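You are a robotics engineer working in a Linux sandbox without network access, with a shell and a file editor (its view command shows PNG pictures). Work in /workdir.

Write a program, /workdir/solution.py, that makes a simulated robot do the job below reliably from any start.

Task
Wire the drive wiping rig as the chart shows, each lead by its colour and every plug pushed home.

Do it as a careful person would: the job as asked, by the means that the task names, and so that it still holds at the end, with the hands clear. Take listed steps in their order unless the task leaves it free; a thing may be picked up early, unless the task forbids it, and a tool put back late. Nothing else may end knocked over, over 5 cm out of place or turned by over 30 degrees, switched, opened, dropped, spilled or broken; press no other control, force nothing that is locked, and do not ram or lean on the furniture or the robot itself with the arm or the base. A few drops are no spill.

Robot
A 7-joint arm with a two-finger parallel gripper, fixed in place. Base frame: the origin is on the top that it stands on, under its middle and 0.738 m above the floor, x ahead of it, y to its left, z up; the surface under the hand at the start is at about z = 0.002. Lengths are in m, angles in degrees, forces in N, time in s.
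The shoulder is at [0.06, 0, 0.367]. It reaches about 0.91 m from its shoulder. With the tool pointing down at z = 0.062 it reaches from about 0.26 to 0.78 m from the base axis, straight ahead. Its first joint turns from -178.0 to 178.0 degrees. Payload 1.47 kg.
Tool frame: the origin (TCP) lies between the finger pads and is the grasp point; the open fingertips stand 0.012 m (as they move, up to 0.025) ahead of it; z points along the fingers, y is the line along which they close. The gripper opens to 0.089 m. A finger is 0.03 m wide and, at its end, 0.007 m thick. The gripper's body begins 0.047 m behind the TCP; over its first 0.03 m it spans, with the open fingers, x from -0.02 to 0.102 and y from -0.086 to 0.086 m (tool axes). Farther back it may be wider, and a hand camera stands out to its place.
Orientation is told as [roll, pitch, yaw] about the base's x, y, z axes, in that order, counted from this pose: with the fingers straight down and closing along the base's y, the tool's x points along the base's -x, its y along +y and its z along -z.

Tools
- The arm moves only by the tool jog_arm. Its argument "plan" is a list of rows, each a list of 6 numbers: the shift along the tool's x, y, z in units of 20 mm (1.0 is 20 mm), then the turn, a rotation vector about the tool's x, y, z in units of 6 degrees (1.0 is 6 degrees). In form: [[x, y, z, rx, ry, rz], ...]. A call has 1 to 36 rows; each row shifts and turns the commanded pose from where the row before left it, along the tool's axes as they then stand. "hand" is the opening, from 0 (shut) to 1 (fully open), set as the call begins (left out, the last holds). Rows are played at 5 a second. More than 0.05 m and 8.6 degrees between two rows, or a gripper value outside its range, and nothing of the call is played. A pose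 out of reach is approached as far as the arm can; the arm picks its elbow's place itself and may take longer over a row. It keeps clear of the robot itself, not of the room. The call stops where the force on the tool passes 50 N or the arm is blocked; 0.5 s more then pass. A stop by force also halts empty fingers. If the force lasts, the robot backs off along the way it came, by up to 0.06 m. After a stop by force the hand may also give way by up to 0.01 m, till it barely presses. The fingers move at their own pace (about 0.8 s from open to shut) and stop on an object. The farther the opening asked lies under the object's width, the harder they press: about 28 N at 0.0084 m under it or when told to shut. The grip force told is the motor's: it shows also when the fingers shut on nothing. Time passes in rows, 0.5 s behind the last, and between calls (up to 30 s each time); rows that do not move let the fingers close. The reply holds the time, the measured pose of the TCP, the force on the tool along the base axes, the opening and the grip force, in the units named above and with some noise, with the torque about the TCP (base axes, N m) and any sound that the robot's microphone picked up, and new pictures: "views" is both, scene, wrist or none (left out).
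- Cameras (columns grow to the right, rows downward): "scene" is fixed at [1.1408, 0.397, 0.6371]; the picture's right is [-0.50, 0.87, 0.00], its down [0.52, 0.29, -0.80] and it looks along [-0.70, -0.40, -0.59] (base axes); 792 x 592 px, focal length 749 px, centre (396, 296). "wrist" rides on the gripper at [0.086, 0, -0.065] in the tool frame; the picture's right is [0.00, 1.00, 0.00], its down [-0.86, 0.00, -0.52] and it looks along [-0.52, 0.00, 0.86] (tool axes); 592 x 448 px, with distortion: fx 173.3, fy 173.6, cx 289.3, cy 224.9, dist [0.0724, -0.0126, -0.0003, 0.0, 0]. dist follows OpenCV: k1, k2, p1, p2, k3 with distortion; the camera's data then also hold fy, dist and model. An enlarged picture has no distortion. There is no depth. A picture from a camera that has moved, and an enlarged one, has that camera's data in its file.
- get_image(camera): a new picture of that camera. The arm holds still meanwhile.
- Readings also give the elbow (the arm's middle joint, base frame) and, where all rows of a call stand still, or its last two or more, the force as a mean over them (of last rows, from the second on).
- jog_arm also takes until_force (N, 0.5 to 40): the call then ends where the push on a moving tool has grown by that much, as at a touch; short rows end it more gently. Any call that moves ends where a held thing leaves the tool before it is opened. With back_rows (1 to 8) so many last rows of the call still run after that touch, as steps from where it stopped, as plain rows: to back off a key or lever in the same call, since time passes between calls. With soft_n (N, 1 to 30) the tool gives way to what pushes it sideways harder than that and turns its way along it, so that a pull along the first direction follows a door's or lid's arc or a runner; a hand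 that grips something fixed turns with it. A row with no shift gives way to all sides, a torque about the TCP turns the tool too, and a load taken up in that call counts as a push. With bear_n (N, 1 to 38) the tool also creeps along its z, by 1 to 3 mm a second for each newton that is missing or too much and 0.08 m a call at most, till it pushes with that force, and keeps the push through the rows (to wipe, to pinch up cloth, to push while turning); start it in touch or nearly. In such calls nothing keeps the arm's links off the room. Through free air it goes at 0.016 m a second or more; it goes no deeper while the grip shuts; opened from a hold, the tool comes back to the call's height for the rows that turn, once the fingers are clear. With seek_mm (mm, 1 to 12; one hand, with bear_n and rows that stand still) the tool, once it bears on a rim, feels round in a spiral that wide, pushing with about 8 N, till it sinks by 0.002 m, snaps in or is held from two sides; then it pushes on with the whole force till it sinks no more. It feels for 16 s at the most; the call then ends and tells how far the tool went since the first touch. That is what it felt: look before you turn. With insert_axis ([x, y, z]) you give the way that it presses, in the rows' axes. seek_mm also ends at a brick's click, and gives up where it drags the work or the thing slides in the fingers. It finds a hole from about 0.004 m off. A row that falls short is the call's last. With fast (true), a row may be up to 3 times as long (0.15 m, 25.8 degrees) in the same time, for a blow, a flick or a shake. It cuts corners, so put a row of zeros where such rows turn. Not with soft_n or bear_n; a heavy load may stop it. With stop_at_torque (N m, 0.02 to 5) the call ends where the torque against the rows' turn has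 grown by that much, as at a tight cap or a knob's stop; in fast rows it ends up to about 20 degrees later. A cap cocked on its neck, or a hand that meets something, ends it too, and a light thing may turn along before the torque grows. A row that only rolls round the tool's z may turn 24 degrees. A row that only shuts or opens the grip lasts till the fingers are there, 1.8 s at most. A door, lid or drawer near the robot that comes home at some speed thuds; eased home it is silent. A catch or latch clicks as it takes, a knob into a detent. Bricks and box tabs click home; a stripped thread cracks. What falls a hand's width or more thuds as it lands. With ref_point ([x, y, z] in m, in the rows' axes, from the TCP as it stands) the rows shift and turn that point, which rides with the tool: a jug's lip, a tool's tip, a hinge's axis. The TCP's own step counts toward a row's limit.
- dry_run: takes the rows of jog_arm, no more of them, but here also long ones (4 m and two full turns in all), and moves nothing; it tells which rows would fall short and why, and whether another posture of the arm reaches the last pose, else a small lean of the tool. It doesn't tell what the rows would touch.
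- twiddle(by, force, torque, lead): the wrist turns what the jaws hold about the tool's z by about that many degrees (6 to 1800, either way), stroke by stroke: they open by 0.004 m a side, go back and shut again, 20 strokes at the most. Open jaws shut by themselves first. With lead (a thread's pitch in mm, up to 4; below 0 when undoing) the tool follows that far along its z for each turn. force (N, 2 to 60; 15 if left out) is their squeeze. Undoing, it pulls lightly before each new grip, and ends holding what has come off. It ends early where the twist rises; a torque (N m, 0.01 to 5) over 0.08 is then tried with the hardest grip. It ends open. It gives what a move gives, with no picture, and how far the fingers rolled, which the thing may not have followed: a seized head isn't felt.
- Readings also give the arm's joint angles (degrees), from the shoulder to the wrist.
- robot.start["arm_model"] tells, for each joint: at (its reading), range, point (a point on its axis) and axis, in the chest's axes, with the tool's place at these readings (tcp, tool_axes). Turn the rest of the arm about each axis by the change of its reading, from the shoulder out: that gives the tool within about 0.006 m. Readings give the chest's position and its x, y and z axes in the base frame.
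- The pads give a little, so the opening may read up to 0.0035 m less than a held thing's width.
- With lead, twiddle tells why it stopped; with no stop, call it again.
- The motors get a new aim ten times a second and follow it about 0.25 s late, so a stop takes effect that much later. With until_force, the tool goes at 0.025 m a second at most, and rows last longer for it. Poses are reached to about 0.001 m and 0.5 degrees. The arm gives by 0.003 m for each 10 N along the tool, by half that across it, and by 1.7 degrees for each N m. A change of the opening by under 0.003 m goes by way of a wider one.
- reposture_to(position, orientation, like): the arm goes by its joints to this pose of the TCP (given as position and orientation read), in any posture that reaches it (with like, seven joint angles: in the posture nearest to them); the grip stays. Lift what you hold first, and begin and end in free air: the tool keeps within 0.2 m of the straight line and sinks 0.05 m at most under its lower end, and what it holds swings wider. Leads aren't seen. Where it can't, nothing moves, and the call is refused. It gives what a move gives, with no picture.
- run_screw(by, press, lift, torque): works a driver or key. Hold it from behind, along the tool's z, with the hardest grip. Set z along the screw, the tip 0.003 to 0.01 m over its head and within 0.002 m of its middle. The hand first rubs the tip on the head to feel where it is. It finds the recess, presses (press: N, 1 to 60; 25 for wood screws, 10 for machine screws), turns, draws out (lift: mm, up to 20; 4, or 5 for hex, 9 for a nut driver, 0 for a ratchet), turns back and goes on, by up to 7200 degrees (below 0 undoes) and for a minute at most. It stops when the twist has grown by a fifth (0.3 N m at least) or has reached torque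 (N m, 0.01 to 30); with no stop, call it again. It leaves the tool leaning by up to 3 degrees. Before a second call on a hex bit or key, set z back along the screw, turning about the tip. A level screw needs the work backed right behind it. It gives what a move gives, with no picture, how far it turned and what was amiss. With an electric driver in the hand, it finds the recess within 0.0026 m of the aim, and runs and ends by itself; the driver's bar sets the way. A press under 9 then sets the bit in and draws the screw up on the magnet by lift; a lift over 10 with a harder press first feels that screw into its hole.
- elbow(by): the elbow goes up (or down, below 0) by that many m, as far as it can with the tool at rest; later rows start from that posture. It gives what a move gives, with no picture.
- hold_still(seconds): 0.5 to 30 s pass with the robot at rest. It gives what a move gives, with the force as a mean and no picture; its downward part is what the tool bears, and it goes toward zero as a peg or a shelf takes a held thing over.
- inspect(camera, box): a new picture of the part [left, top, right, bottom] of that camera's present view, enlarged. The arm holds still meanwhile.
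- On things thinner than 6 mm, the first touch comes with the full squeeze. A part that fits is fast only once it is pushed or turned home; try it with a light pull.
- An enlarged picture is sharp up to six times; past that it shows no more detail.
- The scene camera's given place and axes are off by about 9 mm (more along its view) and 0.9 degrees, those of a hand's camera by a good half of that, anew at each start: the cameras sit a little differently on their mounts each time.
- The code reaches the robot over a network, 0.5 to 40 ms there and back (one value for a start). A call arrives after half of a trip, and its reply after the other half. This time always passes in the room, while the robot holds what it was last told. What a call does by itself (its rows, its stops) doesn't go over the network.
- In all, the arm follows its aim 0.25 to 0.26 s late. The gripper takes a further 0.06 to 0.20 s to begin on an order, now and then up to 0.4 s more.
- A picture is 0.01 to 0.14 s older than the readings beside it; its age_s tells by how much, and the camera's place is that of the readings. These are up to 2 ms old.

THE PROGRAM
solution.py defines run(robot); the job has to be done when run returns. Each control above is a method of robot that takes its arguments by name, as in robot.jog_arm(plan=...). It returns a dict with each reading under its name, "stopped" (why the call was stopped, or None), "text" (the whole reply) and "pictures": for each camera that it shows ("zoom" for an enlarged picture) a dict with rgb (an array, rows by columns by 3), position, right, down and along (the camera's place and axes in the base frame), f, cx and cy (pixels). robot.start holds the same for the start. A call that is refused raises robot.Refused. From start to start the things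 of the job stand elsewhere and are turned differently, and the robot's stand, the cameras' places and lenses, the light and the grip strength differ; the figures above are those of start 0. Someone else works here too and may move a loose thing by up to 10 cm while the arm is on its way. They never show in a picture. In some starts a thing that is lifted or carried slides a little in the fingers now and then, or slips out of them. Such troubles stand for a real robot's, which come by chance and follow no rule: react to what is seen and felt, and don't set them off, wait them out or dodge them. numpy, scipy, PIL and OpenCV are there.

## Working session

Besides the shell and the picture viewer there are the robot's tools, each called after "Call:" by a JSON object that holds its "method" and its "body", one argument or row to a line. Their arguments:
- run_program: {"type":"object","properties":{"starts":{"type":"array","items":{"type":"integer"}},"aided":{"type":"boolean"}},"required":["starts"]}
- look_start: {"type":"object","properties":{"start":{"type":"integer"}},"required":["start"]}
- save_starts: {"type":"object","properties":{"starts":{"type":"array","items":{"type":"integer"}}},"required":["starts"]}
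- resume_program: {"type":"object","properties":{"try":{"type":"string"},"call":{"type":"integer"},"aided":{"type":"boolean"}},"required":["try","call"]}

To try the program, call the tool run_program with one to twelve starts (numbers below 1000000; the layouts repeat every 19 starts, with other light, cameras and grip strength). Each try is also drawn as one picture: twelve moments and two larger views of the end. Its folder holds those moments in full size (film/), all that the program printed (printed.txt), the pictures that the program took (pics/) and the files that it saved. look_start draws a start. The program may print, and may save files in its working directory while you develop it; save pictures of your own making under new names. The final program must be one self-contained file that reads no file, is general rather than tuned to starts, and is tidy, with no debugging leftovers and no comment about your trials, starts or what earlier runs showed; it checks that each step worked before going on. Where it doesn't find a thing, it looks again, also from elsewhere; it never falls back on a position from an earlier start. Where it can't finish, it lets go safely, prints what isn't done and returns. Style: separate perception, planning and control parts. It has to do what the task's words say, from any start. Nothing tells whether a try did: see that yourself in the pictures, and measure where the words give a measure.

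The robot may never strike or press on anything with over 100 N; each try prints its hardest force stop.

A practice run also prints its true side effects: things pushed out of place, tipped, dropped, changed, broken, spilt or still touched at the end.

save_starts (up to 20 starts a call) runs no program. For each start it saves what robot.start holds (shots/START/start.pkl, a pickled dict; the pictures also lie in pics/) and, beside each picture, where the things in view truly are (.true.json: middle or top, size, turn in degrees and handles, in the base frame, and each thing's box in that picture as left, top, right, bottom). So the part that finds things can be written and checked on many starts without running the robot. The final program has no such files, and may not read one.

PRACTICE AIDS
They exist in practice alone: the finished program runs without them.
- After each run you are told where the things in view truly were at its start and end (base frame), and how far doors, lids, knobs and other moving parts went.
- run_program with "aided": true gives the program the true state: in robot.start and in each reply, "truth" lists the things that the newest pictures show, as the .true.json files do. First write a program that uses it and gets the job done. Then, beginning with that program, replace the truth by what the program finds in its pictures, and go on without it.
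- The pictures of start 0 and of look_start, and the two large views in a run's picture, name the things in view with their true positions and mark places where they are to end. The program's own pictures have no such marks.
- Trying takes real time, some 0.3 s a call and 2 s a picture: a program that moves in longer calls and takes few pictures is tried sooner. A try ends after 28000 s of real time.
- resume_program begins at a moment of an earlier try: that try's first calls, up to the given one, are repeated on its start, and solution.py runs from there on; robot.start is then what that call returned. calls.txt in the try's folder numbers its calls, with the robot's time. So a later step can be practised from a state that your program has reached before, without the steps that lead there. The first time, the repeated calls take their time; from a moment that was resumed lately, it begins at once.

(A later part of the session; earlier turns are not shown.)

View /workdir/v/m.jpg

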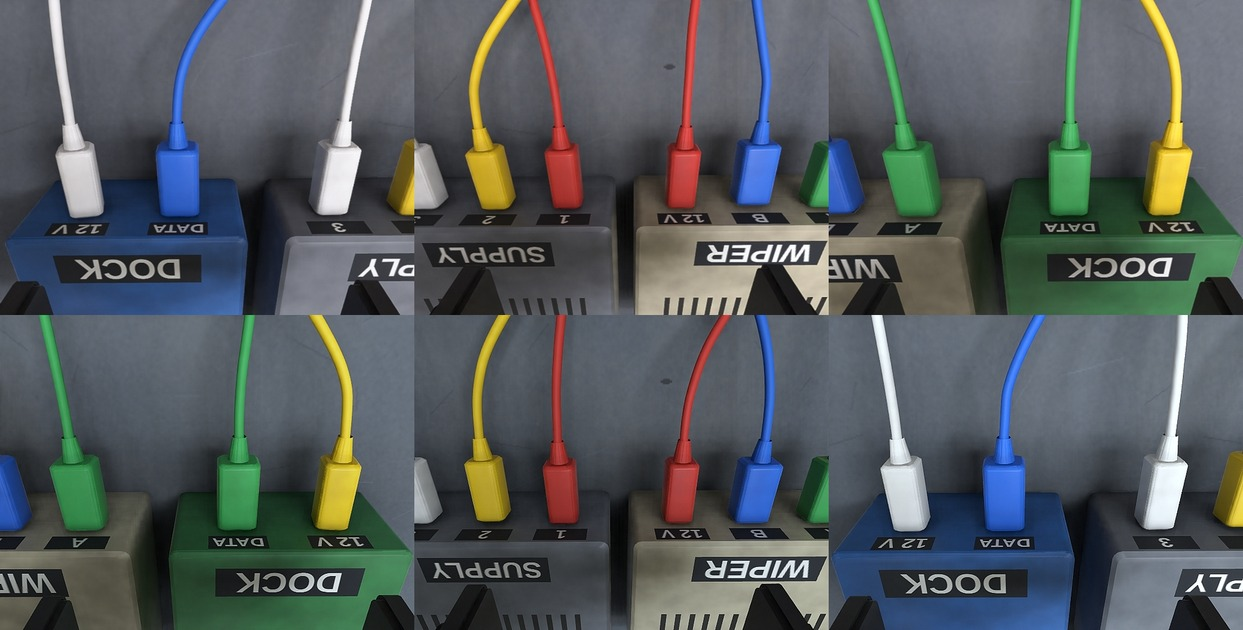

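Call:
{"method": "run_program", "body": {
  "starts": [475080,475120,475180,475260,475300,475320,475360,665220,665140,665020,665280,665160]
}}

```text
start 475080: the program ran to its end; ended at 390 s after 222 calls; force stops 0; side effects: none; picture: runs/033_start475080/film.png
truly, at the start (base frame, m): green data lead middle [0.775, 0.115, 0.004]; green lead plug middle [0.816, -0.012, 0.01], turned -179.0 degrees; green lead plug middle [0.74, -0.014, 0.01], turned -179.0 degrees; yellow power lead middle [0.671, 0.028, 0.005]; yellow lead plug middle [0.679, -0.104, 0.01], turned 167.0 degrees; yellow lead plug middle [0.605, -0.087, 0.01], turned 167.0 degrees; red power lead middle [0.492, 0.062, 0.005]; red lead plug middle [0.546, -0.048, 0.01], turned -157.0 degrees; red lead plug middle [0.476, -0.078, 0.01], turned -157.0 degrees; blue data lead middle [0.372, 0.131, 0.003]; blue lead plug middle [0.447, 0.003, 0.01], turned -162.0 degrees; blue lead plug middle [0.353, 0.012, 0.01], turned -164.0 degrees; white power lead middle [0.29, 0.046, 0.005]; white lead plug middle [0.287, -0.087, 0.01], turned 161.0 degrees; white lead plug middle [0.215, -0.063, 0.01], turned 161.0 degrees; wiring chart middle [0.539, -0.423, 0.135], turned 178.0 degrees
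truly, at the end (base frame, m): green data lead middle [0.659, -0.026, 0.02]; green lead plug middle [0.703, -0.151, 0.038], turned -180.0 degrees; green lead plug middle [0.633, -0.151, 0.038], turned -180.0 degrees; yellow power lead middle [0.603, -0.048, 0.022]; yellow lead plug middle [0.747, -0.152, 0.038], turned -180.0 degrees; yellow lead plug middle [0.459, -0.152, 0.038], turned -180.0 degrees; red power lead middle [0.549, -0.029, 0.017]; red lead plug middle [0.557, -0.152, 0.038], turned -180.0 degrees; red lead plug middle [0.497, -0.152, 0.038], turned -179.0 degrees; blue data lead middle [0.472, -0.038, 0.02]; blue lead plug middle [0.595, -0.151, 0.038], turned -180.0 degrees; blue lead plug middle [0.351, -0.151, 0.038], turned 179.0 degrees; white power lead middle [0.369, -0.026, 0.019]; white lead plug middle [0.421, -0.152, 0.038], turned -179.0 degrees; white lead plug middle [0.307, -0.152, 0.038], turned -180.0 degrees
truly, parts that move: parts box lid flap turns from 90 (shut) to 0 (open) degrees: 0 at the start, 0 to 0 on the way, 0 at the end
All ten plugs are home.

start 475120: the program ran to its end; ended at 425 s after 237 calls; force stops 0; side effects: none; picture: runs/033_start475120/film.png
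truly, at the start (base frame, m): green data lead middle [0.729, 0.134, 0.006]; green lead plug middle [0.813, 0.031, 0.01], turned -161.0 degrees; green lead plug middle [0.742, 0.001, 0.01], turned -157.0 degrees; yellow power lead middle [0.701, 0.171, 0.005]; yellow lead plug middle [0.692, 0.039, 0.01], turned 160.0 degrees; yellow lead plug middle [0.62, 0.065, 0.01], turned 160.0 degrees; red power lead middle [0.55, 0.127, 0.005]; red lead plug middle [0.565, -0.005, 0.01], turned 170.0 degrees; red lead plug middle [0.49, 0.009, 0.01], turned 170.0 degrees; blue data lead middle [0.296, 0.133, 0.005]; blue lead plug middle [0.386, 0.036, 0.01], turned -160.0 degrees; blue lead plug middle [0.318, 0.002, 0.01], turned -154.0 degrees; white power lead middle [0.266, 0.16, 0.006]; white lead plug middle [0.268, 0.028, 0.01], turned 169.0 degrees; white lead plug middle [0.195, 0.047, 0.01], turned 165.0 degrees; parts box lid flap middle [0.06, 0.052, 0.002], turned to 0.0 degrees (shut 90.0, open 0.0)
truly, at the end (base frame, m): green data lead middle [0.671, 0.074, 0.018]; green lead plug middle [0.703, -0.051, 0.038], turned 180.0 degrees; green lead plug middle [0.633, -0.051, 0.038], turned 180.0 degrees; yellow power lead middle [0.602, 0.052, 0.022]; yellow lead plug middle [0.747, -0.052, 0.038], turned -180.0 degrees; yellow lead plug middle [0.459, -0.052, 0.038], turned 180.0 degrees; red power lead middle [0.519, 0.073, 0.017]; red lead plug middle [0.557, -0.052, 0.038], turned -180.0 degrees; red lead plug middle [0.497, -0.052, 0.038], turned -180.0 degrees; blue data lead middle [0.472, 0.063, 0.021]; blue lead plug middle [0.595, -0.051, 0.037], turned -179.0 degrees; blue lead plug middle [0.351, -0.051, 0.038], turned 180.0 degrees; white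 power lead middle [0.357, 0.073, 0.018]; white lead plug middle [0.421, -0.052, 0.038], turned -180.0 degrees; white lead plug middle [0.307, -0.052, 0.038], turned -179.0 degrees; wiring chart middle [0.507, -0.318, 0.135], turned 176.0 degrees
truly, parts that move: parts box lid flap turns from 90 (shut) to 0 (open) degrees: 0 at the start, 0 to 0 on the way, 0 at the end
All ten plugs are home.

start 475180: the program ran to its end; ended at 493 s after 285 calls; force stops 0; side effects: none; picture: runs/033_start475180/film.png
truly, at the start (base frame, m): green data lead middle [0.809, 0.008, 0.005]; green lead plug middle [0.838, -0.122, 0.01], turned 176.0 degrees; green lead plug middle [0.762, -0.117, 0.01], turned 176.0 degrees; yellow power lead middle [0.657, 0.022, 0.005]; yellow lead plug middle [0.724, -0.093, 0.01], turned -166.0 degrees; yellow lead plug middle [0.65, -0.111, 0.01], turned -166.0 degrees; red power lead middle [0.537, 0.052, 0.005]; red lead plug middle [0.599, -0.066, 0.01], turned -169.0 degrees; red lead plug middle [0.525, -0.081, 0.01], turned -169.0 degrees; blue data lead middle [0.427, 0.108, 0.004]; blue lead plug middle [0.457, -0.022, 0.01], turned 177.0 degrees; blue lead plug middle [0.382, -0.017, 0.01], turned 177.0 degrees; white power lead middle [0.236, 0.04, 0.005]; white lead plug middle [0.265, -0.09, 0.01], turned 176.0 degrees; white lead plug middle [0.189, -0.085, 0.01], turned 176.0 degrees; wiring chart middle [0.564, -0.424, 0.135], turned -180.0 degrees
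truly, at the end (base frame, m): green data lead middle [0.672, -0.026, 0.019]; green lead plug middle [0.703, -0.151, 0.038], turned -180.0 degrees; green lead plug middle [0.633, -0.151, 0.038], turned -180.0 degrees; yellow power lead middle [0.601, -0.048, 0.021]; yellow lead plug middle [0.747, -0.152, 0.038], turned -180.0 degrees; yellow lead plug middle [0.459, -0.152, 0.038], turned 180.0 degrees; red power lead middle [0.518, -0.027, 0.017]; red lead plug middle [0.557, -0.152, 0.038], turned -180.0 degrees; red lead plug middle [0.497, -0.152, 0.038], turned -179.0 degrees; blue data lead middle [0.472, -0.038, 0.022]; blue lead plug middle [0.595, -0.151, 0.038], turned -179.0 degrees; blue lead plug middle [0.351, -0.151, 0.038], turned 180.0 degrees; white power lead middle [0.367, -0.026, 0.02]; white lead plug middle [0.421, -0.152, 0.038], turned -180.0 degrees; white lead plug middle [0.307, -0.152, 0.038], turned -180.0 degrees
truly, parts that move: parts box lid flap turns from 90 (shut) to 0 (open) degrees: 0 at the start, 0 to 0 on the way, 0 at the end
Setback: the hand was stopped on its way.
The green plug in socket 8 is seated anew.
All ten plugs are home.

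start 475260: the program ran to its end; ended at 451 s after 254 calls; force stops 0; side effects: none; picture: runs/033_start475260/film.png
truly, at the start (base frame, m): green data lead middle [0.617, -0.369, 0.003]; green lead plug middle [0.554, -0.485, 0.01], turned 135.0 degrees; green lead plug middle [0.5, -0.432, 0.01], turned 135.0 degrees; yellow power lead middle [0.484, -0.406, 0.005]; yellow lead plug middle [0.43, -0.527, 0.01], turned 139.0 degrees; yellow lead plug middle [0.372, -0.477, 0.01], turned 139.0 degrees; red power lead middle [0.377, -0.283, 0.005]; red lead plug middle [0.352, -0.414, 0.01], turned 152.0 degrees; red lead plug middle [0.284, -0.379, 0.01], turned 152.0 degrees; blue data lead middle [0.31, -0.207, 0.005]; blue lead plug middle [0.261, -0.332, 0.01], turned 142.0 degrees; blue lead plug middle [0.201, -0.285, 0.01], turned 142.0 degrees; white power lead middle [0.257, -0.117, 0.005]; white lead plug middle [0.189, -0.232, 0.01], turned 133.0 degrees; white lead plug middle [0.137, -0.177, 0.01], turned 133.0 degrees; wiring chart middle [0.129, -0.648, 0.135], turned 133.0 degrees
truly, at the end (base frame, m): green data lead middle [0.479, -0.447, 0.018]; green lead plug middle [0.426, -0.569, 0.038], turned 135.0 degrees; green lead plug middle [0.376, -0.519, 0.038], turned 135.0 degrees; yellow power lead middle [0.429, -0.425, 0.025]; yellow lead plug middle [0.456, -0.6, 0.038], turned 136.0 degrees; yellow lead plug middle [0.253, -0.396, 0.038], turned 135.0 degrees; red power lead middle [0.383, -0.35, 0.017]; red lead plug middle [0.322, -0.466, 0.038], turned 135.0 degrees; red lead plug middle [0.279, -0.423, 0.038], turned 135.0 degrees; blue data lead middle [0.338, -0.322, 0.021]; blue lead plug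 middle [0.349, -0.492, 0.038], turned 135.0 degrees; blue lead plug middle [0.177, -0.32, 0.038], turned 134.0 degrees; white power lead middle [0.275, -0.242, 0.019]; white lead plug middle [0.226, -0.37, 0.038], turned 135.0 degrees; white lead plug middle [0.145, -0.289, 0.038], turned 135.0 degrees; wiring chart middle [0.129, -0.648, 0.135], turned 133.0 degrees
truly, parts that move: parts box left lid wing turns from 90 (shut) to 0 (open) degrees: 0 at the start, 0 to 0 on the way, 0 at the end; parts box right lid wing turns from 90 (shut) to 0 (open) degrees: 0 at the start, 0 to 0 on the way, 0 at the end
All ten plugs are home.

start 475300: the program ran to its end; ended at 436 s after 242 calls; force stops 0; side effects: none; picture: runs/033_start475300/film.png
truly, at the start (base frame, m): green data lead middle [0.462, 0.526, 0.004]; green lead plug middle [0.592, 0.534, 0.01], turned -100.0 degrees; green lead plug middle [0.579, 0.459, 0.01], turned -101.0 degrees; yellow power lead middle [0.425, 0.46, 0.007]; yellow lead plug middle [0.552, 0.419, 0.01], turned -123.0 degrees; yellow lead plug middle [0.508, 0.357, 0.01], turned -124.0 degrees; red power lead middle [0.453, 0.385, 0.007]; red lead plug middle [0.569, 0.319, 0.01], turned -137.0 degrees; red lead plug middle [0.514, 0.267, 0.01], turned -136.0 degrees; blue data lead middle [0.332, 0.416, 0.006]; blue lead plug middle [0.421, 0.318, 0.01], turned -151.0 degrees; blue lead plug middle [0.354, 0.284, 0.01], turned -154.0 degrees; white power lead middle [0.137, 0.173, 0.005]; white lead plug middle [0.263, 0.128, 0.01], turned -126.0 degrees; white lead plug middle [0.218, 0.067, 0.01], turned -126.0 degrees; wiring chart middle [0.702, 0.031, 0.135], turned -134.0 degrees
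truly, at the end (base frame, m): green data lead middle [0.515, 0.383, 0.025]; green lead plug middle [0.639, 0.354, 0.038], turned -133.0 degrees; green lead plug middle [0.59, 0.305, 0.038], turned -136.0 degrees; yellow power lead middle [0.495, 0.357, 0.02]; yellow lead plug middle [0.671, 0.385, 0.038], turned -134.0 degrees; yellow lead plug middle [0.467, 0.182, 0.038], turned -136.0 degrees; red power lead middle [0.422, 0.314, 0.017]; red lead plug middle [0.537, 0.252, 0.038], turned -136.0 degrees; red lead plug middle [0.494, 0.209, 0.038], turned -135.0 degrees; blue data lead middle [0.395, 0.271, 0.023]; blue lead plug middle [0.562, 0.278, 0.039], turned -134.0 degrees; blue lead plug middle [0.39, 0.106, 0.038], turned -135.0 degrees; white power lead middle [0.315, 0.207, 0.018]; white lead plug middle [0.44, 0.155, 0.037], turned -135.0 degrees; white lead plug middle [0.36, 0.074, 0.038], turned -135.0 degrees; wiring chart middle [0.702, 0.031, 0.135], turned -134.0 degrees
truly, parts that move: parts box lid flap turns from 90 (shut) to 0 (open) degrees: 0 at the start, 0 to 0 on the way, 0 at the end
Setback: the blue plug has moved.
All ten plugs are home.

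start 475320: the program ran to its end; ended at 583 s after 322 calls; force stops 0; side effects: none; picture: runs/033_start475320/film.png
truly, at the start (base frame, m): green data lead middle [0.793, 0.107, 0.005]; green lead plug middle [0.842, -0.017, 0.01], turned -175.0 degrees; green lead plug middle [0.766, -0.024, 0.01], turned -175.0 degrees; yellow power lead middle [0.669, 0.077, 0.005]; yellow lead plug middle [0.694, -0.054, 0.01], turned 174.0 degrees; yellow lead plug middle [0.618, -0.046, 0.01], turned 174.0 degrees; red power lead middle [0.519, 0.125, 0.005]; red lead plug middle [0.565, -0.001, 0.01], turned -176.0 degrees; red lead plug middle [0.489, -0.005, 0.01], turned -176.0 degrees; blue data lead middle [0.382, 0.073, 0.005]; blue lead plug middle [0.432, -0.05, 0.01], turned -175.0 degrees; blue lead plug middle [0.356, -0.057, 0.01], turned -174.0 degrees; white power lead middle [0.343, 0.064, 0.006]; white lead plug middle [0.307, -0.068, 0.01], turned 151.0 degrees; white lead plug middle [0.245, -0.021, 0.01], turned 149.0 degrees; wiring chart middle [0.493, -0.357, 0.135], turned 180.0 degrees
truly, at the end (base frame, m): green data lead middle [0.655, 0.022, 0.018]; green lead plug middle [0.703, -0.101, 0.038], turned 180.0 degrees; green lead plug middle [0.633, -0.101, 0.038], turned -180.0 degrees; yellow power lead middle [0.604, 0.003, 0.024]; yellow lead plug middle [0.747, -0.102, 0.038], turned -179.0 degrees; yellow lead plug middle [0.459, -0.102, 0.038], turned 180.0 degrees; red power lead middle [0.532, 0.023, 0.017]; red lead plug middle [0.557, -0.102, 0.038], turned 180.0 degrees; red lead plug middle [0.497, -0.102, 0.038], turned -180.0 degrees; blue data lead middle [0.49, 0.004, 0.022]; blue lead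 plug middle [0.595, -0.101, 0.038], turned -180.0 degrees; blue lead plug middle [0.351, -0.101, 0.038], turned 179.0 degrees; white power lead middle [0.415, -0.011, 0.028]; white lead plug middle [0.421, -0.102, 0.038], turned -180.0 degrees; white lead plug middle [0.307, -0.102, 0.038], turned 179.0 degrees; wiring chart middle [0.493, -0.357, 0.135], turned 180.0 degrees
Setback: the white plug has moved.
Setback: the hand was stopped on its way.
All ten plugs are home.

start 475360: the program ran to its end; ended at 440 s after 254 calls; force stops 0; side effects: none; picture: runs/033_start475360/film.png
truly, at the start (base frame, m): green data lead middle [0.755, 0.096, 0.005]; green lead plug middle [0.812, -0.024, 0.01], turned -170.0 degrees; green lead plug middle [0.737, -0.035, 0.01], turned -173.0 degrees; yellow power lead middle [0.636, 0.146, 0.006]; yellow lead plug middle [0.662, 0.014, 0.01], turned 176.0 degrees; yellow lead plug middle [0.591, 0.024, 0.01], turned 173.0 degrees; red power lead middle [0.587, 0.091, 0.005]; red lead plug middle [0.604, -0.041, 0.01], turned 171.0 degrees; red lead plug middle [0.529, -0.029, 0.01], turned 171.0 degrees; blue data lead middle [0.394, 0.071, 0.005]; blue lead plug middle [0.414, -0.061, 0.01], turned 171.0 degrees; blue lead plug middle [0.339, -0.05, 0.01], turned 171.0 degrees; white power lead middle [0.344, 0.142, 0.006]; white lead plug middle [0.387, 0.014, 0.01], turned -177.0 degrees; white lead plug middle [0.311, 0.015, 0.01], turned -180.0 degrees; wiring chart middle [0.503, -0.368, 0.135], turned -176.0 degrees
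truly, at the end (base frame, m): green data lead middle [0.67, 0.024, 0.018]; green lead plug middle [0.703, -0.101, 0.038], turned -180.0 degrees; green lead plug middle [0.633, -0.101, 0.038], turned 180.0 degrees; yellow power lead middle [0.602, 0.003, 0.022]; yellow lead plug middle [0.747, -0.102, 0.038], turned -180.0 degrees; yellow lead plug middle [0.459, -0.101, 0.037], turned 180.0 degrees; red power lead middle [0.539, 0.022, 0.016]; red lead plug middle [0.557, -0.102, 0.038], turned -180.0 degrees; red lead plug middle [0.497, -0.102, 0.038], turned -180.0 degrees; blue data lead middle [0.47, 0.012, 0.02]; blue lead plug middle [0.595, -0.101, 0.038], turned -180.0 degrees; blue lead plug middle [0.351, -0.101, 0.038], turned 180.0 degrees; white power lead middle [0.358, 0.024, 0.018]; white lead plug middle [0.421, -0.102, 0.038], turned -180.0 degrees; white lead plug middle [0.307, -0.102, 0.038], turned -180.0 degrees; wiring chart middle [0.503, -0.368, 0.135], turned -176.0 degrees
Setback: the hand was stopped on its way.
All ten plugs are home.

start 665220: the program ran to its end; ended at 527 s after 287 calls; force stops 0; side effects: none; picture: runs/033_start665220/film.png
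truly, at the start (base frame, m): green data lead middle [0.565, -0.516, 0.005]; green lead plug middle [0.584, -0.647, 0.01], turned 171.0 degrees; green lead plug middle [0.509, -0.636, 0.01], turned 171.0 degrees; yellow power lead middle [0.541, -0.367, 0.006]; yellow lead plug middle [0.485, -0.487, 0.01], turned 138.0 degrees; yellow lead plug middle [0.428, -0.437, 0.01], turned 138.0 degrees; red power lead middle [0.49, -0.366, 0.005]; red lead plug middle [0.432, -0.486, 0.01], turned 138.0 degrees; red lead plug middle [0.376, -0.435, 0.01], turned 138.0 degrees; blue data lead middle [0.365, -0.28, 0.005]; blue lead plug middle [0.246, -0.341, 0.01], turned 100.0 degrees; blue lead plug middle [0.233, -0.266, 0.01], turned 100.0 degrees; white power lead middle [0.279, -0.138, 0.005]; white lead plug middle [0.186, -0.234, 0.01], turned 119.0 degrees; white lead plug middle [0.149, -0.167, 0.01], turned 119.0 degrees; wiring chart middle [0.074, -0.596, 0.135], turned 138.0 degrees
truly, at the end (base frame, m): green data lead middle [0.485, -0.45, 0.021]; green lead plug middle [0.426, -0.569, 0.038], turned 135.0 degrees; green lead plug middle [0.376, -0.519, 0.038], turned 135.0 degrees; yellow power lead middle [0.429, -0.425, 0.023]; yellow lead plug middle [0.456, -0.6, 0.038], turned 135.0 degrees; yellow lead plug middle [0.253, -0.396, 0.038], turned 135.0 degrees; red power lead middle [0.399, -0.366, 0.018]; red lead plug middle [0.322, -0.466, 0.038], turned 135.0 degrees; red lead plug middle [0.28, -0.423, 0.038], turned 135.0 degrees; blue data lead middle [0.341, -0.324, 0.019]; blue lead plug middle [0.349, -0.492, 0.038], turned 136.0 degrees; blue lead plug middle [0.177, -0.32, 0.038], turned 134.0 degrees; white power lead middle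 [0.278, -0.244, 0.019]; white lead plug middle [0.226, -0.369, 0.038], turned 135.0 degrees; white lead plug middle [0.145, -0.289, 0.038], turned 135.0 degrees; wiring chart middle [0.074, -0.596, 0.135], turned 138.0 degrees
truly, parts that move: parts box left lid wing turns from 90 (shut) to 0 (open) degrees: 0 at the start, 0 to 0 on the way, 0 at the end
All ten plugs are home.

start 665140: the program ran to its end; ended at 498 s after 262 calls; force stops 0; side effects: none; picture: runs/033_start665140/film.png
truly, at the start (base frame, m): green data lead middle [0.637, -0.359, 0.0]; green lead plug middle [0.578, -0.489, 0.01], turned 145.0 degrees; green lead plug middle [0.533, -0.421, 0.01], turned 144.0 degrees; yellow power lead middle [0.573, -0.417, 0.005]; yellow lead plug middle [0.462, -0.493, 0.01], turned 107.0 degrees; yellow lead plug middle [0.441, -0.42, 0.01], turned 110.0 degrees; red power lead middle [0.462, -0.372, 0.005]; red lead plug middle [0.405, -0.492, 0.01], turned 138.0 degrees; red lead plug middle [0.348, -0.441, 0.01], turned 138.0 degrees; blue data lead middle [0.449, -0.221, 0.004]; blue lead plug middle [0.393, -0.342, 0.01], turned 139.0 degrees; blue lead plug middle [0.336, -0.292, 0.01], turned 139.0 degrees; white power lead middle [0.338, -0.116, 0.004]; white lead plug middle [0.232, -0.196, 0.01], turned 110.0 degrees; white lead plug middle [0.205, -0.125, 0.01], turned 110.0 degrees; wiring chart middle [0.108, -0.636, 0.135], turned 136.0 degrees
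truly, at the end (base frame, m): green data lead middle [0.488, -0.453, 0.018]; green lead plug middle [0.426, -0.569, 0.038], turned 135.0 degrees; green lead plug middle [0.376, -0.519, 0.038], turned 135.0 degrees; yellow power lead middle [0.429, -0.425, 0.024]; yellow lead plug middle [0.456, -0.6, 0.038], turned 136.0 degrees; yellow lead plug middle [0.253, -0.396, 0.039], turned 135.0 degrees; red power lead middle [0.389, -0.356, 0.017]; red lead plug middle [0.322, -0.466, 0.038], turned 135.0 degrees; red lead plug middle [0.28, -0.423, 0.038], turned 135.0 degrees; blue data lead middle [0.345, -0.328, 0.02]; blue lead plug middle [0.349, -0.492, 0.038], turned 136.0 degrees; blue lead plug middle [0.177, -0.32, 0.038], turned 134.0 degrees; white power lead middle [0.27, -0.237, 0.018]; white lead plug middle [0.226, -0.369, 0.038], turned 135.0 degrees; white lead plug middle [0.145, -0.289, 0.038], turned 135.0 degrees; wiring chart middle [0.108, -0.636, 0.135], turned 136.0 degrees
truly, parts that move: parts box left lid wing turns from 90 (shut) to 0 (open) degrees: 0 at the start, 0 to 0 on the way, 0 at the end
All ten plugs are home.

start 665020: the program ran to its end; ended at 469 s after 257 calls; force stops 0; side effects: none; picture: runs/033_start665020/film.png
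truly, at the start (base frame, m): green data lead middle [0.573, -0.549, 0.005]; green lead plug middle [0.525, -0.673, 0.009], turned 142.0 degrees; green lead plug middle [0.464, -0.626, 0.01], turned 142.0 degrees; yellow power lead middle [0.51, -0.323, 0.005]; yellow lead plug middle [0.456, -0.445, 0.01], turned 140.0 degrees; yellow lead plug middle [0.398, -0.396, 0.01], turned 140.0 degrees; red power lead middle [0.461, -0.228, 0.005]; red lead plug middle [0.378, -0.332, 0.01], turned 125.0 degrees; red lead plug middle [0.334, -0.269, 0.01], turned 125.0 degrees; blue data lead middle [0.332, -0.099, 0.007]; blue lead plug middle [0.305, -0.227, 0.01], turned 150.0 degrees; blue lead plug middle [0.239, -0.189, 0.01], turned 150.0 degrees; white power lead middle [0.418, -0.054, -0.002]; white lead plug middle [0.333, -0.156, 0.01], turned 124.0 degrees; white lead plug middle [0.291, -0.093, 0.01], turned 124.0 degrees
truly, at the end (base frame, m): green data lead middle [0.48, -0.376, 0.019]; green lead plug middle [0.426, -0.498, 0.038], turned 135.0 degrees; green lead plug middle [0.376, -0.448, 0.038], turned 136.0 degrees; yellow power lead middle [0.429, -0.354, 0.023]; yellow lead plug middle [0.456, -0.529, 0.038], turned 136.0 degrees; yellow lead plug middle [0.253, -0.326, 0.038], turned 135.0 degrees; red power lead middle [0.382, -0.279, 0.017]; red lead plug middle [0.322, -0.395, 0.038], turned 135.0 degrees; red lead plug middle [0.28, -0.352, 0.038], turned 135.0 degrees; blue data lead middle [0.341, -0.255, 0.021]; blue lead plug middle [0.349, -0.422, 0.038], turned 136.0 degrees; blue lead plug middle [0.177, -0.249, 0.038], turned 134.0 degrees; white power lead middle [0.262, -0.179, 0.021]; white lead plug middle [0.145, -0.218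, 0.038], turned 135.0 degrees; white lead plug middle [0.226, -0.299, 0.038], turned 136.0 degrees; wiring chart middle [0.063, -0.521, 0.135], turned 137.0 degrees
truly, parts that move: parts box lid flap turns from 90 (shut) to 0 (open) degrees: 0 at the start, 0 to 0 on the way, 0 at the end
All ten plugs are home.

start 665280: the program ran to its end; ended at 432 s after 241 calls; force stops 0; side effects: none; picture: runs/033_start665280/film.png
truly, at the start (base frame, m): green data lead middle [0.777, -0.015, 0.005]; green lead plug middle [0.882, -0.097, 0.01], turned -144.0 degrees; green lead plug middle [0.82, -0.141, 0.01], turned -144.0 degrees; yellow power lead middle [0.643, 0.067, 0.006]; yellow lead plug middle [0.693, -0.055, 0.01], turned -173.0 degrees; yellow lead plug middle [0.617, -0.063, 0.01], turned -176.0 degrees; red power lead middle [0.544, 0.085, 0.006]; red lead plug middle [0.562, -0.046, 0.01], turned 176.0 degrees; red lead plug middle [0.487, -0.036, 0.01], turned 172.0 degrees; blue data lead middle [0.336, 0.11, 0.005]; blue lead plug middle [0.434, 0.021, 0.01], turned -149.0 degrees; blue lead plug middle [0.369, -0.018, 0.01], turned -149.0 degrees; white power lead middle [0.236, 0.163, 0.005]; white lead plug middle [0.298, 0.047, 0.01], turned -173.0 degrees; white lead plug middle [0.215, 0.028, 0.01], turned -175.0 degrees; wiring chart middle [0.52, -0.366, 0.135], turned -177.0 degrees
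truly, at the end (base frame, m): green data lead middle [0.652, 0.013, 0.02]; green lead plug middle [0.633, -0.101, 0.038], turned -180.0 degrees; green lead plug middle [0.703, -0.101, 0.038], turned -180.0 degrees; yellow power lead middle [0.593, -0.003, 0.017]; yellow lead plug middle [0.747, -0.102, 0.038], turned -179.0 degrees; yellow lead plug middle [0.459, -0.102, 0.038], turned 180.0 degrees; red power lead middle [0.529, 0.023, 0.018]; red lead plug middle [0.557, -0.102, 0.038], turned -180.0 degrees; red lead plug middle [0.497, -0.102, 0.038], turned -180.0 degrees; blue data lead middle [0.472, 0.012, 0.022]; blue lead plug middle [0.594, -0.101, 0.039], turned -179.0 degrees; blue lead plug middle [0.351, -0.101, 0.038], turned 180.0 degrees; white power lead middle [0.367, 0.024, 0.019]; white lead plug middle [0.421, -0.102, 0.038], turned -180.0 degrees; white lead plug middle [0.307, -0.102, 0.038], turned 180.0 degrees; wiring chart middle [0.52, -0.366, 0.135], turned -177.0 degrees
All ten plugs are home.

start 665160: the program ran to its end; ended at 484 s after 271 calls; force stops 0; side effects: none; picture: runs/033_start665160/film.png
truly, at the start (base frame, m): green data lead middle [0.752, 0.025, 0.005]; green lead plug middle [0.858, -0.056, 0.009], turned -144.0 degrees; green lead plug middle [0.796, -0.1, 0.01], turned -144.0 degrees; yellow power lead middle [0.643, 0.149, 0.005]; yellow lead plug middle [0.642, 0.016, 0.01], turned 163.0 degrees; yellow lead plug middle [0.57, 0.038, 0.01], turned 163.0 degrees; red power lead middle [0.507, 0.154, 0.005]; red lead plug middle [0.522, 0.022, 0.01], turned 170.0 degrees; red lead plug middle [0.447, 0.035, 0.01], turned 170.0 degrees; blue data lead middle [0.32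, 0.165, 0.005]; blue lead plug middle [0.372, 0.071, 0.01], turned -143.0 degrees; blue lead plug middle [0.311, 0.026, 0.01], turned -143.0 degrees; white power lead middle [0.253, 0.233, 0.002]; white lead plug middle [0.263, 0.101, 0.01], turned 168.0 degrees; white lead plug middle [0.189, 0.116, 0.01], turned 168.0 degrees; wiring chart middle [0.441, -0.317, 0.135], turned 177.0 degrees
truly, at the end (base frame, m): green data lead middle [0.619, 0.074, 0.018]; green lead plug middle [0.653, -0.051, 0.038], turned 179.0 degrees; green lead plug middle [0.583, -0.051, 0.038], turned 180.0 degrees; yellow power lead middle [0.553, 0.053, 0.023]; yellow lead plug middle [0.697, -0.052, 0.038], turned -179.0 degrees; yellow lead plug middle [0.409, -0.052, 0.038], turned -180.0 degrees; red power lead middle [0.468, 0.073, 0.016]; red lead plug middle [0.507, -0.052, 0.038], turned -180.0 degrees; red lead plug middle [0.447, -0.052, 0.038], turned -180.0 degrees; blue data lead middle [0.436, 0.059, 0.02]; blue lead plug middle [0.545, -0.051, 0.038], turned -179.0 degrees; blue lead plug middle [0.301, -0.051, 0.038], turned 180.0 degrees; white power lead middle [0.318, 0.074, 0.019]; white lead plug middle [0.371, -0.052, 0.038], turned -180.0 degrees; white lead plug middle [0.257, -0.052, 0.038], turned -180.0 degrees; wiring chart middle [0.441, -0.317, 0.135], turned 177.0 degrees
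truly, parts that move: parts box lid flap turns from 90 (shut) to 0 (open) degrees: 0 at the start, 0 to 0 on the way, 0 at the end
All ten plugs are home.
```

```bash
cd /workdir && python3 - <<'E'
for r in ('475180','475320','475360'):
    L=[l.split() for l in open(f'/workdir/runs/033_start{r}/calls.txt')]
    s='';t0=0
    for l in L:
        dt=float(l[1])-t0; t0=float(l[1])
        if l[3]=='inspect': s+=f' [{l[0]}]'
        else: s+=f' {dt:.0f}'
    print(r,s,'\n')
E
md5sum solution.py runs/033_start475180/solution.py runs/032_start475000/solution.py
```

```text
475180  3 1 5 2 [5] 10 [7] 2 [9] 2 [11] 2 [13] 2 [15] 3 [17] 2 [19] 3 [21] 5 [23] 2 [25] 1 1 2 2 2 2 [32] 1 1 1 4 1 1 3 [40] 3 [42] 5 [44] 2 [46] 1 1 1 2 2 5 4 [54] 1 4 1 1 2 [60] 3 [62] 4 [64] 2 [66] 1 1 2 2 9 4 [73] 1 4 1 1 2 [79] 3 [81] 7 [83] 2 2 [86] 3 [88] 6 [90] 2 2 2 2 1 6 1 1 2 [100] 3 [102] 4 [104] 2 [106] 1 2 2 11 4 [112] 1 4 1 1 2 [118] 3 [120] 4 [122] 2 [124] 1 1 2 2 8 4 [131] 1 1 1 4 1 1 2 [139] 3 [141] 5 [143] 2 [145] 1 1 1 2 2 6 4 [153] 1 4 1 1 2 [159] 3 [161] 4 [163] 2 [165] 1 1 1 2 2 6 4 [173] 1 1 1 7 1 1 2 [181] 3 [183] 3 [185] 2 2 1 [189] 1 1 2 2 3 10 3 [197] 1 1 1 4 1 1 2 [205] 3 [207] 4 [209] 2 [211] 1 1 1 2 2 4 4 [219] 1 1 4 1 1 2 [226] 3 [228] 4 [230] 2 2 2 1 1 8 1 1 1 2 [241] 3 [243] 4 [245] 2 [247] 1 1 1 2 2 7 3 [255] 1 1 4 1 1 2 [262] 2 [264] 2 [266] 4 1 2 2 2 1 [273] 1 4 1 1 2 [279] 2 [281] 2 [283] 2 2 

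475320  4 2 6 2 [5] 10 [7] 2 [9] 2 [11] 2 [13] 2 [15] 3 [17] 2 [19] 3 [21] 5 [23] 2 [25] 1 2 2 2 2 [31] 1 1 4 1 1 3 [38] 3 [40] 5 [42] 2 [44] 1 2 2 4 4 [50] 1 10 1 1 2 [56] 3 [58] 4 [60] 2 [62] 1 1 2 2 5 4 [69] 1 7 1 1 2 [75] 3 [77] 7 [79] 6 2 2 2 1 8 6 1 1 3 [90] 3 [92] 5 [94] 2 2 1 [98] 1 2 2 8 3 [104] 1 1 4 1 1 2 [111] 3 [113] 4 [115] 2 2 2 [119] 1 2 2 3 6 4 [126] 1 8 1 1 2 [132] 3 [134] 4 [136] 2 [138] 1 2 2 4 4 [144] 1 1 4 1 1 2 [151] 3 [153] 3 [155] 2 2 1 [159] 1 2 2 2 9 4 [166] 1 1 4 1 1 2 [173] 3 [175] 4 [177] 2 [179] 1 1 2 2 2 9 4 [187] 1 1 3 1 1 2 [194] 3 [196] 3 [198] 2 [200] 1 1 2 2 4 6 2 1 1 2 [211] 3 [213] 4 [215] 2 [217] 1 2 2 3 5 2 1 1 3 2 2 2 [230] 3 [232] 4 [234] 2 [236] 1 1 2 1 5 4 [243] 1 3 1 1 2 [249] 3 [251] 4 [253] 2 3 1 [257] 2 2 [260] 4 [262] 4 [264] 2 [266] 2 2 2 2 1 3 1 1 2 [276] 3 [278] 4 [280] 2 2 2 [284] 1 2 2 1 6 2 1 1 2 2 4 2 [297] 3 [299] 4 [301] 2 [303] 1 2 1 8 4 [309] 1 1 3 1 1 2 [316] 2 [318] 2 [320] 2 2 

475360  3 2 2 [4] 10 [6] 3 [8] 2 [10] 2 [12] 2 [14] 3 [16] 2 [18] 3 [20] 6 [22] 7 [24] 1 1 2 2 2 1 1 1 6 [34] 3 [36] 6 [38] 2 2 1 [42] 1 2 2 3 2 [48] 1 1 1 7 2 1 2 [56] 3 [58] 5 [60] 2 [62] 1 2 2 4 4 [68] 1 1 4 1 1 2 [75] 3 [77] 4 [79] 2 [81] 1 1 2 2 5 4 [88] 1 1 1 4 1 1 3 [96] 3 [98] 5 [100] 2 2 1 [104] 1 1 1 2 2 7 4 [112] 1 1 1 4 1 1 2 [120] 3 [122] 5 2 [125] 3 [127] 5 [129] 2 [131] 1 2 2 6 4 [137] 1 1 1 4 1 1 2 [145] 3 [147] 4 [149] 2 [151] 1 2 2 8 4 [157] 1 1 8 1 1 2 [164] 3 [166] 3 [168] 2 [170] 1 1 1 2 2 4 4 [178] 1 4 1 1 2 [184] 3 [186] 4 [188] 2 [190] 1 1 1 2 2 5 4 [198] 1 1 1 3 1 1 2 [206] 3 [208] 4 [210] 2 [212] 1 1 1 2 2 3 10 4 [221] 1 1 4 1 1 2 [228] 3 [230] 2 [232] 2 [234] 1 2 2 5 3 [240] 1 1 1 4 1 1 1 [248] 2 [250] 2 [252] 2 3 

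c735bad03031fb4564a9c55413ac0525  solution.py
c735bad03031fb4564a9c55413ac0525  runs/033_start475180/solution.py
c735bad03031fb4564a9c55413ac0525  runs/032_start475000/solution.py
```

```bash
cd /workdir && cp solution.py final_solution.py && cat > solution.py <<'E'
def run(robot):
    print(robot.start["stopped"])
    print(robot.start["text"])
    print(robot.hold_still(seconds=1)["text"])
E
sed -n '83,86p' runs/033_start475180/calls.txt; sed -n '122,125p' runs/033_start475360/calls.txt; sed -n '188,191p' runs/032_start475340/calls.txt
```

```text
83 144.9 s inspect
84 146.5 s jog_arm
85 148.4 s jog_arm
86 148.5 s inspect
122 213.7 s inspect
123 219.0 s jog_arm
124 221.0 s jog_arm
125 221.0 s inspect
188 326.0 s jog_arm
189 326.9 s jog_arm
190 328.6 s jog_arm
191 330.2 s jog_arm
```

Call:
{"method": "resume_program", "body": {
  "try": "033_start475180",
  "call": 84
}}

```text
start 475180: the program ran to its end; ended at 148 s after 1 calls; force stops 0; side effects: none; picture: runs/034_start475180/film.png
truly, at the start (base frame, m): green data lead middle [0.809, 0.008, 0.005]; green lead plug middle [0.838, -0.122, 0.01], turned 176.0 degrees; green lead plug middle [0.762, -0.117, 0.01], turned 176.0 degrees; yellow power lead middle [0.657, 0.022, 0.005]; yellow lead plug middle [0.724, -0.093, 0.01], turned -166.0 degrees; yellow lead plug middle [0.65, -0.111, 0.01], turned -166.0 degrees; red power lead middle [0.537, 0.052, 0.005]; red lead plug middle [0.599, -0.066, 0.01], turned -169.0 degrees; red lead plug middle [0.525, -0.081, 0.01], turned -169.0 degrees; blue data lead middle [0.427, 0.108, 0.004]; blue lead plug middle [0.457, -0.022, 0.01], turned 177.0 degrees; blue lead plug middle [0.382, -0.017, 0.01], turned 177.0 degrees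; white power lead middle [0.236, 0.04, 0.005]; white lead plug middle [0.265, -0.09, 0.01], turned 176.0 degrees; white lead plug middle [0.189, -0.085, 0.01], turned 176.0 degrees; wiring chart middle [0.564, -0.424, 0.135], turned -180.0 degrees
truly, at the end (base frame, m): green data lead middle [0.809, 0.008, 0.005]; green lead plug middle [0.838, -0.122, 0.01], turned 176.0 degrees; green lead plug middle [0.762, -0.117, 0.01], turned 176.0 degrees; yellow power lead middle [0.657, 0.022, 0.005]; yellow lead plug middle [0.724, -0.093, 0.01], turned -166.0 degrees; yellow lead plug middle [0.65, -0.111, 0.01], turned -166.0 degrees; red power lead middle [0.518, -0.026, 0.02]; red lead plug middle [0.557, -0.152, 0.038], turned -180.0 degrees; red lead plug middle [0.497, -0.152, 0.038], turned -179.0 degrees; blue data lead middle [0.427, 0.108, 0.004]; blue lead plug middle [0.457, -0.022, 0.01], turned 177.0 degrees; blue lead plug middle [0.382, -0.017, 0.01], turned 177.0 degrees; white power lead middle [0.333, -0.005, 0.014]; white lead plug middle [0.421, -0.152, 0.038], turned -180.0 degrees; white lead plug middle [0.191, -0.086, 0.01], turned 155.0 degrees; parts box lid flap middle [0.06, -0.048, 0.002], turned to 0.0 degrees (shut 90.0, open 0.0)
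truly, parts that move: parts box lid flap turns from 90 (shut) to 0 (open) degrees: 0 at the start, 0 to 0 on the way, 0 at the end
stopped in row 3: the arm was blocked (arm near the robot's body); the commanded pose is now the measured one
t: 146.5
position: [0.2464, -0.0168, 0.0886]
orientation: [-0.4, -10.3, -124.5]
contact_force: [-0.1, -0.4, 0.6]
moment: [0.0, 0.0, 0.01]
finger_gap: 0.0142
gripper_force: 0.1
joint angles: [-23.2, -11.0, 25.4, 179.5, -11.3, 17.2, -42.9]
elbow: [0.0593, 0.0257, 0.6639]
joints allow a turn about the tool's z of: [10.0, -140.0]
chest position: [-0.0001, -0.0, 0.3671]
chest axes: [[1.0, 0.0, 0.0], [0.0, 1.0, 0.0], [0.0, 0.0, 1.0]]
stops so far: 1
stopped in row 3: the arm was blocked (arm near the robot's body); the commanded pose is now the measured one
t: 148.0
position: [0.2468, -0.0168, 0.0889]
orientation: [-0.4, -10.2, -124.5]
contact_force: [0.3, -0.2, 0.0]
mean force: [0.13, -0.1, 0.04]
moment: [0.02, 0.03, 0.01]
finger_gap: 0.0142
gripper_force: 0.1
joint angles: [-23.1, -11.1, 25.4, 179.5, -11.3, 17.2, -42.9]
elbow: [0.0593, 0.0257, 0.6639]
chest position: [-0.0001, -0.0, 0.3671]
chest axes: [[1.0, 0.0, 0.0], [0.0, 1.0, 0.0], [0.0, 0.0, 1.0]]
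stops so far: 1
```

Call:
{"method": "resume_program", "body": {
  "try": "033_start475360",
  "call": 123
}}

```text
start 475360: the program ran to its end; ended at 221 s after 1 calls; force stops 0; side effects: none; picture: runs/035_start475360/film.png
truly, at the start (base frame, m): green data lead middle [0.755, 0.096, 0.005]; green lead plug middle [0.812, -0.024, 0.01], turned -170.0 degrees; green lead plug middle [0.737, -0.035, 0.01], turned -173.0 degrees; yellow power lead middle [0.636, 0.146, 0.006]; yellow lead plug middle [0.662, 0.014, 0.01], turned 176.0 degrees; yellow lead plug middle [0.591, 0.024, 0.01], turned 173.0 degrees; red power lead middle [0.587, 0.091, 0.005]; red lead plug middle [0.604, -0.041, 0.01], turned 171.0 degrees; red lead plug middle [0.529, -0.029, 0.01], turned 171.0 degrees; blue data lead middle [0.394, 0.071, 0.005]; blue lead plug middle [0.414, -0.061, 0.01], turned 171.0 degrees; blue lead plug middle [0.339, -0.05, 0.01], turned 171.0 degrees; white power lead middle [0.344, 0.142, 0.006]; white lead plug middle [0.387, 0.014, 0.01], turned -177.0 degrees; white lead plug middle [0.311, 0.015, 0.01], turned -180.0 degrees; wiring chart middle [0.503, -0.368, 0.135], turned -176.0 degrees
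truly, at the end (base frame, m): green data lead middle [0.682, 0.054, 0.012]; green lead plug middle [0.767, -0.035, 0.01], turned -176.0 degrees; green lead plug middle [0.633, -0.101, 0.038], turned -180.0 degrees; yellow power lead middle [0.505, 0.061, 0.011]; yellow lead plug middle [0.659, 0.018, 0.01], turned -127.0 degrees; yellow lead plug middle [0.459, -0.101, 0.037], turned -180.0 degrees; red power lead middle [0.521, 0.024, 0.02]; red lead plug middle [0.557, -0.102, 0.038], turned -180.0 degrees; red lead plug middle [0.497, -0.102, 0.038], turned -180.0 degrees; blue data lead middle [0.394, 0.071, 0.005]; blue lead plug middle [0.414, -0.061, 0.01], turned 171.0 degrees; blue lead plug middle [0.339, -0.05, 0.01], turned 171.0 degrees; white power lead middle [0.344, 0.142, 0.006]; white lead plug middle [0.387, 0.014, 0.01], turned -177.0 degrees; white lead plug middle [0.311, 0.015, 0.01], turned -180.0 degrees; black thumb nut middle [0.961, 0.082, 0.01], turned 180.0 degrees
None
t: 219.0
position: [0.7646, -0.0343, 0.0979]
orientation: [-0.3, -0.4, -84.4]
contact_force: [-0.3, -0.4, 0.3]
moment: [0.0, 0.02, -0.01]
finger_gap: 0.0281
gripper_force: 0.0
joint angles: [-6.2, 67.3, 7.5, 50.1, -8.3, 63.2, -95.1]
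elbow: [0.3468, -0.0256, 0.4333]
joints allow a turn about the tool's z of: [290.0, -90.0]
chest position: [0.0, -0.0001, 0.3669]
chest axes: [[1.0, 0.0, 0.0], [0.0, 1.0, 0.0], [0.0, 0.0, 1.0]]
t: 220.5
position: [0.7645, -0.0343, 0.0979]
orientation: [-0.3, -0.4, -84.4]
contact_force: [-0.4, -0.2, -0.4]
mean force: [-0.1, 0.25, 0.04]
moment: [-0.01, 0.0, 0.01]
finger_gap: 0.0281
gripper_force: 0.1
joint angles: [-6.2, 67.2, 7.5, 50.2, -8.3, 63.2, -95.1]
elbow: [0.3468, -0.0256, 0.4333]
chest position: [0.0, -0.0001, 0.3669]
chest axes: [[1.0, 0.0, 0.0], [0.0, 1.0, 0.0], [0.0, 0.0, 1.0]]
```

Call:
{"method": "resume_program", "body": {
  "try": "032_start475340",
  "call": 189
}}

```text
start 475340: the program ran to its end; ended at 328 s after 1 calls; force stops 0; side effects: none; picture: runs/036_start475340/film.png
truly, at the start (base frame, m): green data lead middle [0.788, 0.051, 0.004]; green lead plug middle [0.817, -0.079, 0.01], turned 176.0 degrees; green lead plug middle [0.741, -0.073, 0.01], turned 176.0 degrees; yellow power lead middle [0.657, -0.028, 0.005]; yellow lead plug middle [0.723, -0.143, 0.01], turned -167.0 degrees; yellow lead plug middle [0.649, -0.16, 0.01], turned -167.0 degrees; red power lead middle [0.514, 0.034, 0.005]; red lead plug middle [0.591, -0.079, 0.01], turned -163.0 degrees; red lead plug middle [0.517, -0.095, 0.01], turned -162.0 degrees; blue data lead middle [0.419, 0.041, 0.005]; blue lead plug middle [0.437, -0.092, 0.01], turned 174.0 degrees; blue lead plug middle [0.363, -0.078, 0.01], turned 170.0 degrees; white power lead middle [0.215, -0.054, 0.005]; white lead plug middle [0.289, -0.165, 0.01], turned -163.0 degrees; white lead plug middle [0.216, -0.187, 0.01], turned -163.0 degrees
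truly, at the end (base frame, m): green data lead middle [0.788, 0.051, 0.004]; green lead plug middle [0.817, -0.079, 0.01], turned 176.0 degrees; green lead plug middle [0.741, -0.073, 0.01], turned 176.0 degrees; yellow power lead middle [0.694, -0.056, 0.014]; yellow lead plug middle [0.747, -0.202, 0.038], turned -180.0 degrees; yellow lead plug middle [0.649, -0.16, 0.01], turned -167.0 degrees; red power lead middle [0.53, -0.075, 0.019]; red lead plug middle [0.557, -0.202, 0.038], turned -180.0 degrees; red lead plug middle [0.497, -0.202, 0.038], turned 178.0 degrees; blue data lead middle [0.479, -0.089, 0.021]; blue lead plug middle [0.595, -0.201, 0.039], turned -179.0 degrees; blue lead plug middle [0.351, -0.201, 0.038], turned 179.0 degrees; white power lead middle [0.362, -0.076, 0.019]; white lead plug middle [0.421, -0.202, 0.038], turned -180.0 degrees; white lead plug middle [0.307, -0.202, 0.038], turned -180.0 degrees; wiring chart middle [0.605, -0.461, 0.135], turned 179.0 degrees
truly, parts that move: parts box lid flap turns from 90 (shut) to 0 (open) degrees: 0 at the start, 0 to 0 on the way, 0 at the end
None
t: 326.9
position: [0.6469, -0.1512, 0.0434]
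orientation: [0.0, 0.4, -76.9]
contact_force: [-0.4, 0.5, 0.4]
moment: [0.02, 0.02, 0.01]
finger_gap: 0.0247
gripper_force: 0.0
joint angles: [-9.4, 50.7, -6.0, 91.6, 8.1, 38.4, -122.7]
elbow: [0.3176, -0.0476, 0.5147]
joints allow a turn about the tool's z of: [330.0, -80.0]
chest position: [-0.0001, 0.0001, 0.3669]
chest axes: [[1.0, 0.0, 0.0], [0.0, 1.0, 0.0], [0.0, 0.0, 1.0]]
t: 328.4
position: [0.6469, -0.1512, 0.0434]
orientation: [0.0, 0.4, -76.9]
contact_force: [-0.6, -0.3, 0.1]
mean force: [0.04, 0.13, 0.05]
moment: [-0.02, 0.0, -0.01]
finger_gap: 0.0247
gripper_force: 0.0
joint angles: [-9.4, 50.7, -6.0, 91.6, 8.1, 38.4, -122.7]
elbow: [0.3176, -0.0476, 0.5147]
chest position: [-0.0001, 0.0001, 0.3669]
chest axes: [[1.0, 0.0, 0.0], [0.0, 1.0, 0.0], [0.0, 0.0, 1.0]]
```

```bash
cd /workdir && cp solution.py probe_text.py && cp final_solution.py solution.py && md5sum solution.py
```

```text
c735bad03031fb4564a9c55413ac0525  solution.py
```

```bash
cd /workdir && cp probe_text.py solution.py && grep -n inspect runs/032_start475340/calls.txt | sed -n '41,42p'; sed -n '284,290p' runs/033_start475320/calls.txt
```

```text
158:158 280.1 s inspect
161:161 284.0 s inspect
284 516.8 s inspect
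285 517.7 s jog_arm
286 519.3 s jog_arm
287 520.8 s jog_arm
288 522.0 s jog_arm
289 527.7 s jog_arm
290 529.2 s jog_arm
```

Call:
{"method": "resume_program", "body": {
  "try": "033_start475320",
  "call": 288
}}

```text
start 475320: the program ran to its end; ended at 523 s after 1 calls; force stops 0; side effects: wipe white lead a is still touched; picture: runs/037_start475320/film.png
truly, at the start (base frame, m): green data lead middle [0.793, 0.107, 0.005]; green lead plug middle [0.842, -0.017, 0.01], turned -175.0 degrees; green lead plug middle [0.766, -0.024, 0.01], turned -175.0 degrees; yellow power lead middle [0.669, 0.077, 0.005]; yellow lead plug middle [0.694, -0.054, 0.01], turned 174.0 degrees; yellow lead plug middle [0.618, -0.046, 0.01], turned 174.0 degrees; red power lead middle [0.519, 0.125, 0.005]; red lead plug middle [0.565, -0.001, 0.01], turned -176.0 degrees; red lead plug middle [0.489, -0.005, 0.01], turned -176.0 degrees; blue data lead middle [0.382, 0.073, 0.005]; blue lead plug middle [0.432, -0.05, 0.01], turned -175.0 degrees; blue lead plug middle [0.356, -0.057, 0.01], turned -174.0 degrees; white power lead middle [0.343, 0.064, 0.006]; white lead plug middle [0.307, -0.068, 0.01], turned 151.0 degrees; white lead plug middle [0.245, -0.021, 0.01], turned 149.0 degrees; wiring chart middle [0.493, -0.357, 0.135], turned 180.0 degrees
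truly, at the end (base frame, m): green data lead middle [0.655, 0.022, 0.018]; green lead plug middle [0.703, -0.101, 0.038], turned 180.0 degrees; green lead plug middle [0.633, -0.101, 0.038], turned 180.0 degrees; yellow power lead middle [0.604, 0.003, 0.023]; yellow lead plug middle [0.747, -0.102, 0.038], turned -179.0 degrees; yellow lead plug middle [0.459, -0.102, 0.038], turned 180.0 degrees; red power lead middle [0.532, 0.023, 0.017]; red lead plug middle [0.557, -0.102, 0.038], turned -180.0 degrees; red lead plug middle [0.497, -0.102, 0.038], turned -180.0 degrees; blue data lead middle [0.469, 0.012, 0.02]; blue lead plug middle [0.595, -0.101, 0.038], turned -180.0 degrees; blue lead plug middle [0.351, -0.101, 0.038], turned 179.0 degrees; white power lead middle [0.35, 0.032, 0.013]; white lead plug middle [0.277, -0.013, 0.01], turned 112.0 degrees; white lead plug middle [0.307, -0.102, 0.038], turned -179.0 degrees; parts box left lid wing middle [-0.028, 0.108, 0.002], turned to 0.0 degrees (shut 90.0, open 0.0)
truly, parts that move: parts box left lid wing turns from 90 (shut) to 0 (open) degrees: 0 at the start, 0 to 0 on the way, 0 at the end
stopped in row 1: the force on the tool changed by as much as was asked; the commanded pose now lies on the row's line, as far along as the tool got
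t: 522.0
position: [0.285, -0.01, 0.0333]
orientation: [0.1, -0.1, -158.0]
contact_force: [0.3, -0.5, 0.1]
moment: [0.0, 0.02, 0.0]
finger_gap: 0.0149
gripper_force: 20.9
joint angles: [-15.8, 19.8, 25.4, 170.1, 46.8, -11.6, -59.9]
elbow: [0.2056, -0.0161, 0.6256]
joints allow a turn about the tool's z of: [280.0, -220.0]
chest position: [-0.0001, -0.0, 0.367]
chest axes: [[1.0, 0.0, 0.0], [0.0, 1.0, 0.0], [0.0, 0.0, 1.0]]
stopped in row 1: the force on the tool changed by as much as was asked; the commanded pose now lies on the row's line, as far along as the tool got
t: 523.5
position: [0.2852, -0.0101, 0.0333]
orientation: [0.1, -0.1, -158.0]
contact_force: [-0.2, -0.4, 0.4]
mean force: [0.07, 0.12, 0.31]
moment: [0.0, -0.01, 0.02]
finger_gap: 0.0149
gripper_force: 20.3
joint angles: [-15.8, 19.8, 25.4, 170.1, 46.7, -11.6, -59.8]
elbow: [0.2054, -0.018, 0.6251]
chest position: [-0.0001, -0.0, 0.367]
chest axes: [[1.0, 0.0, 0.0], [0.0, 1.0, 0.0], [0.0, 0.0, 1.0]]
```

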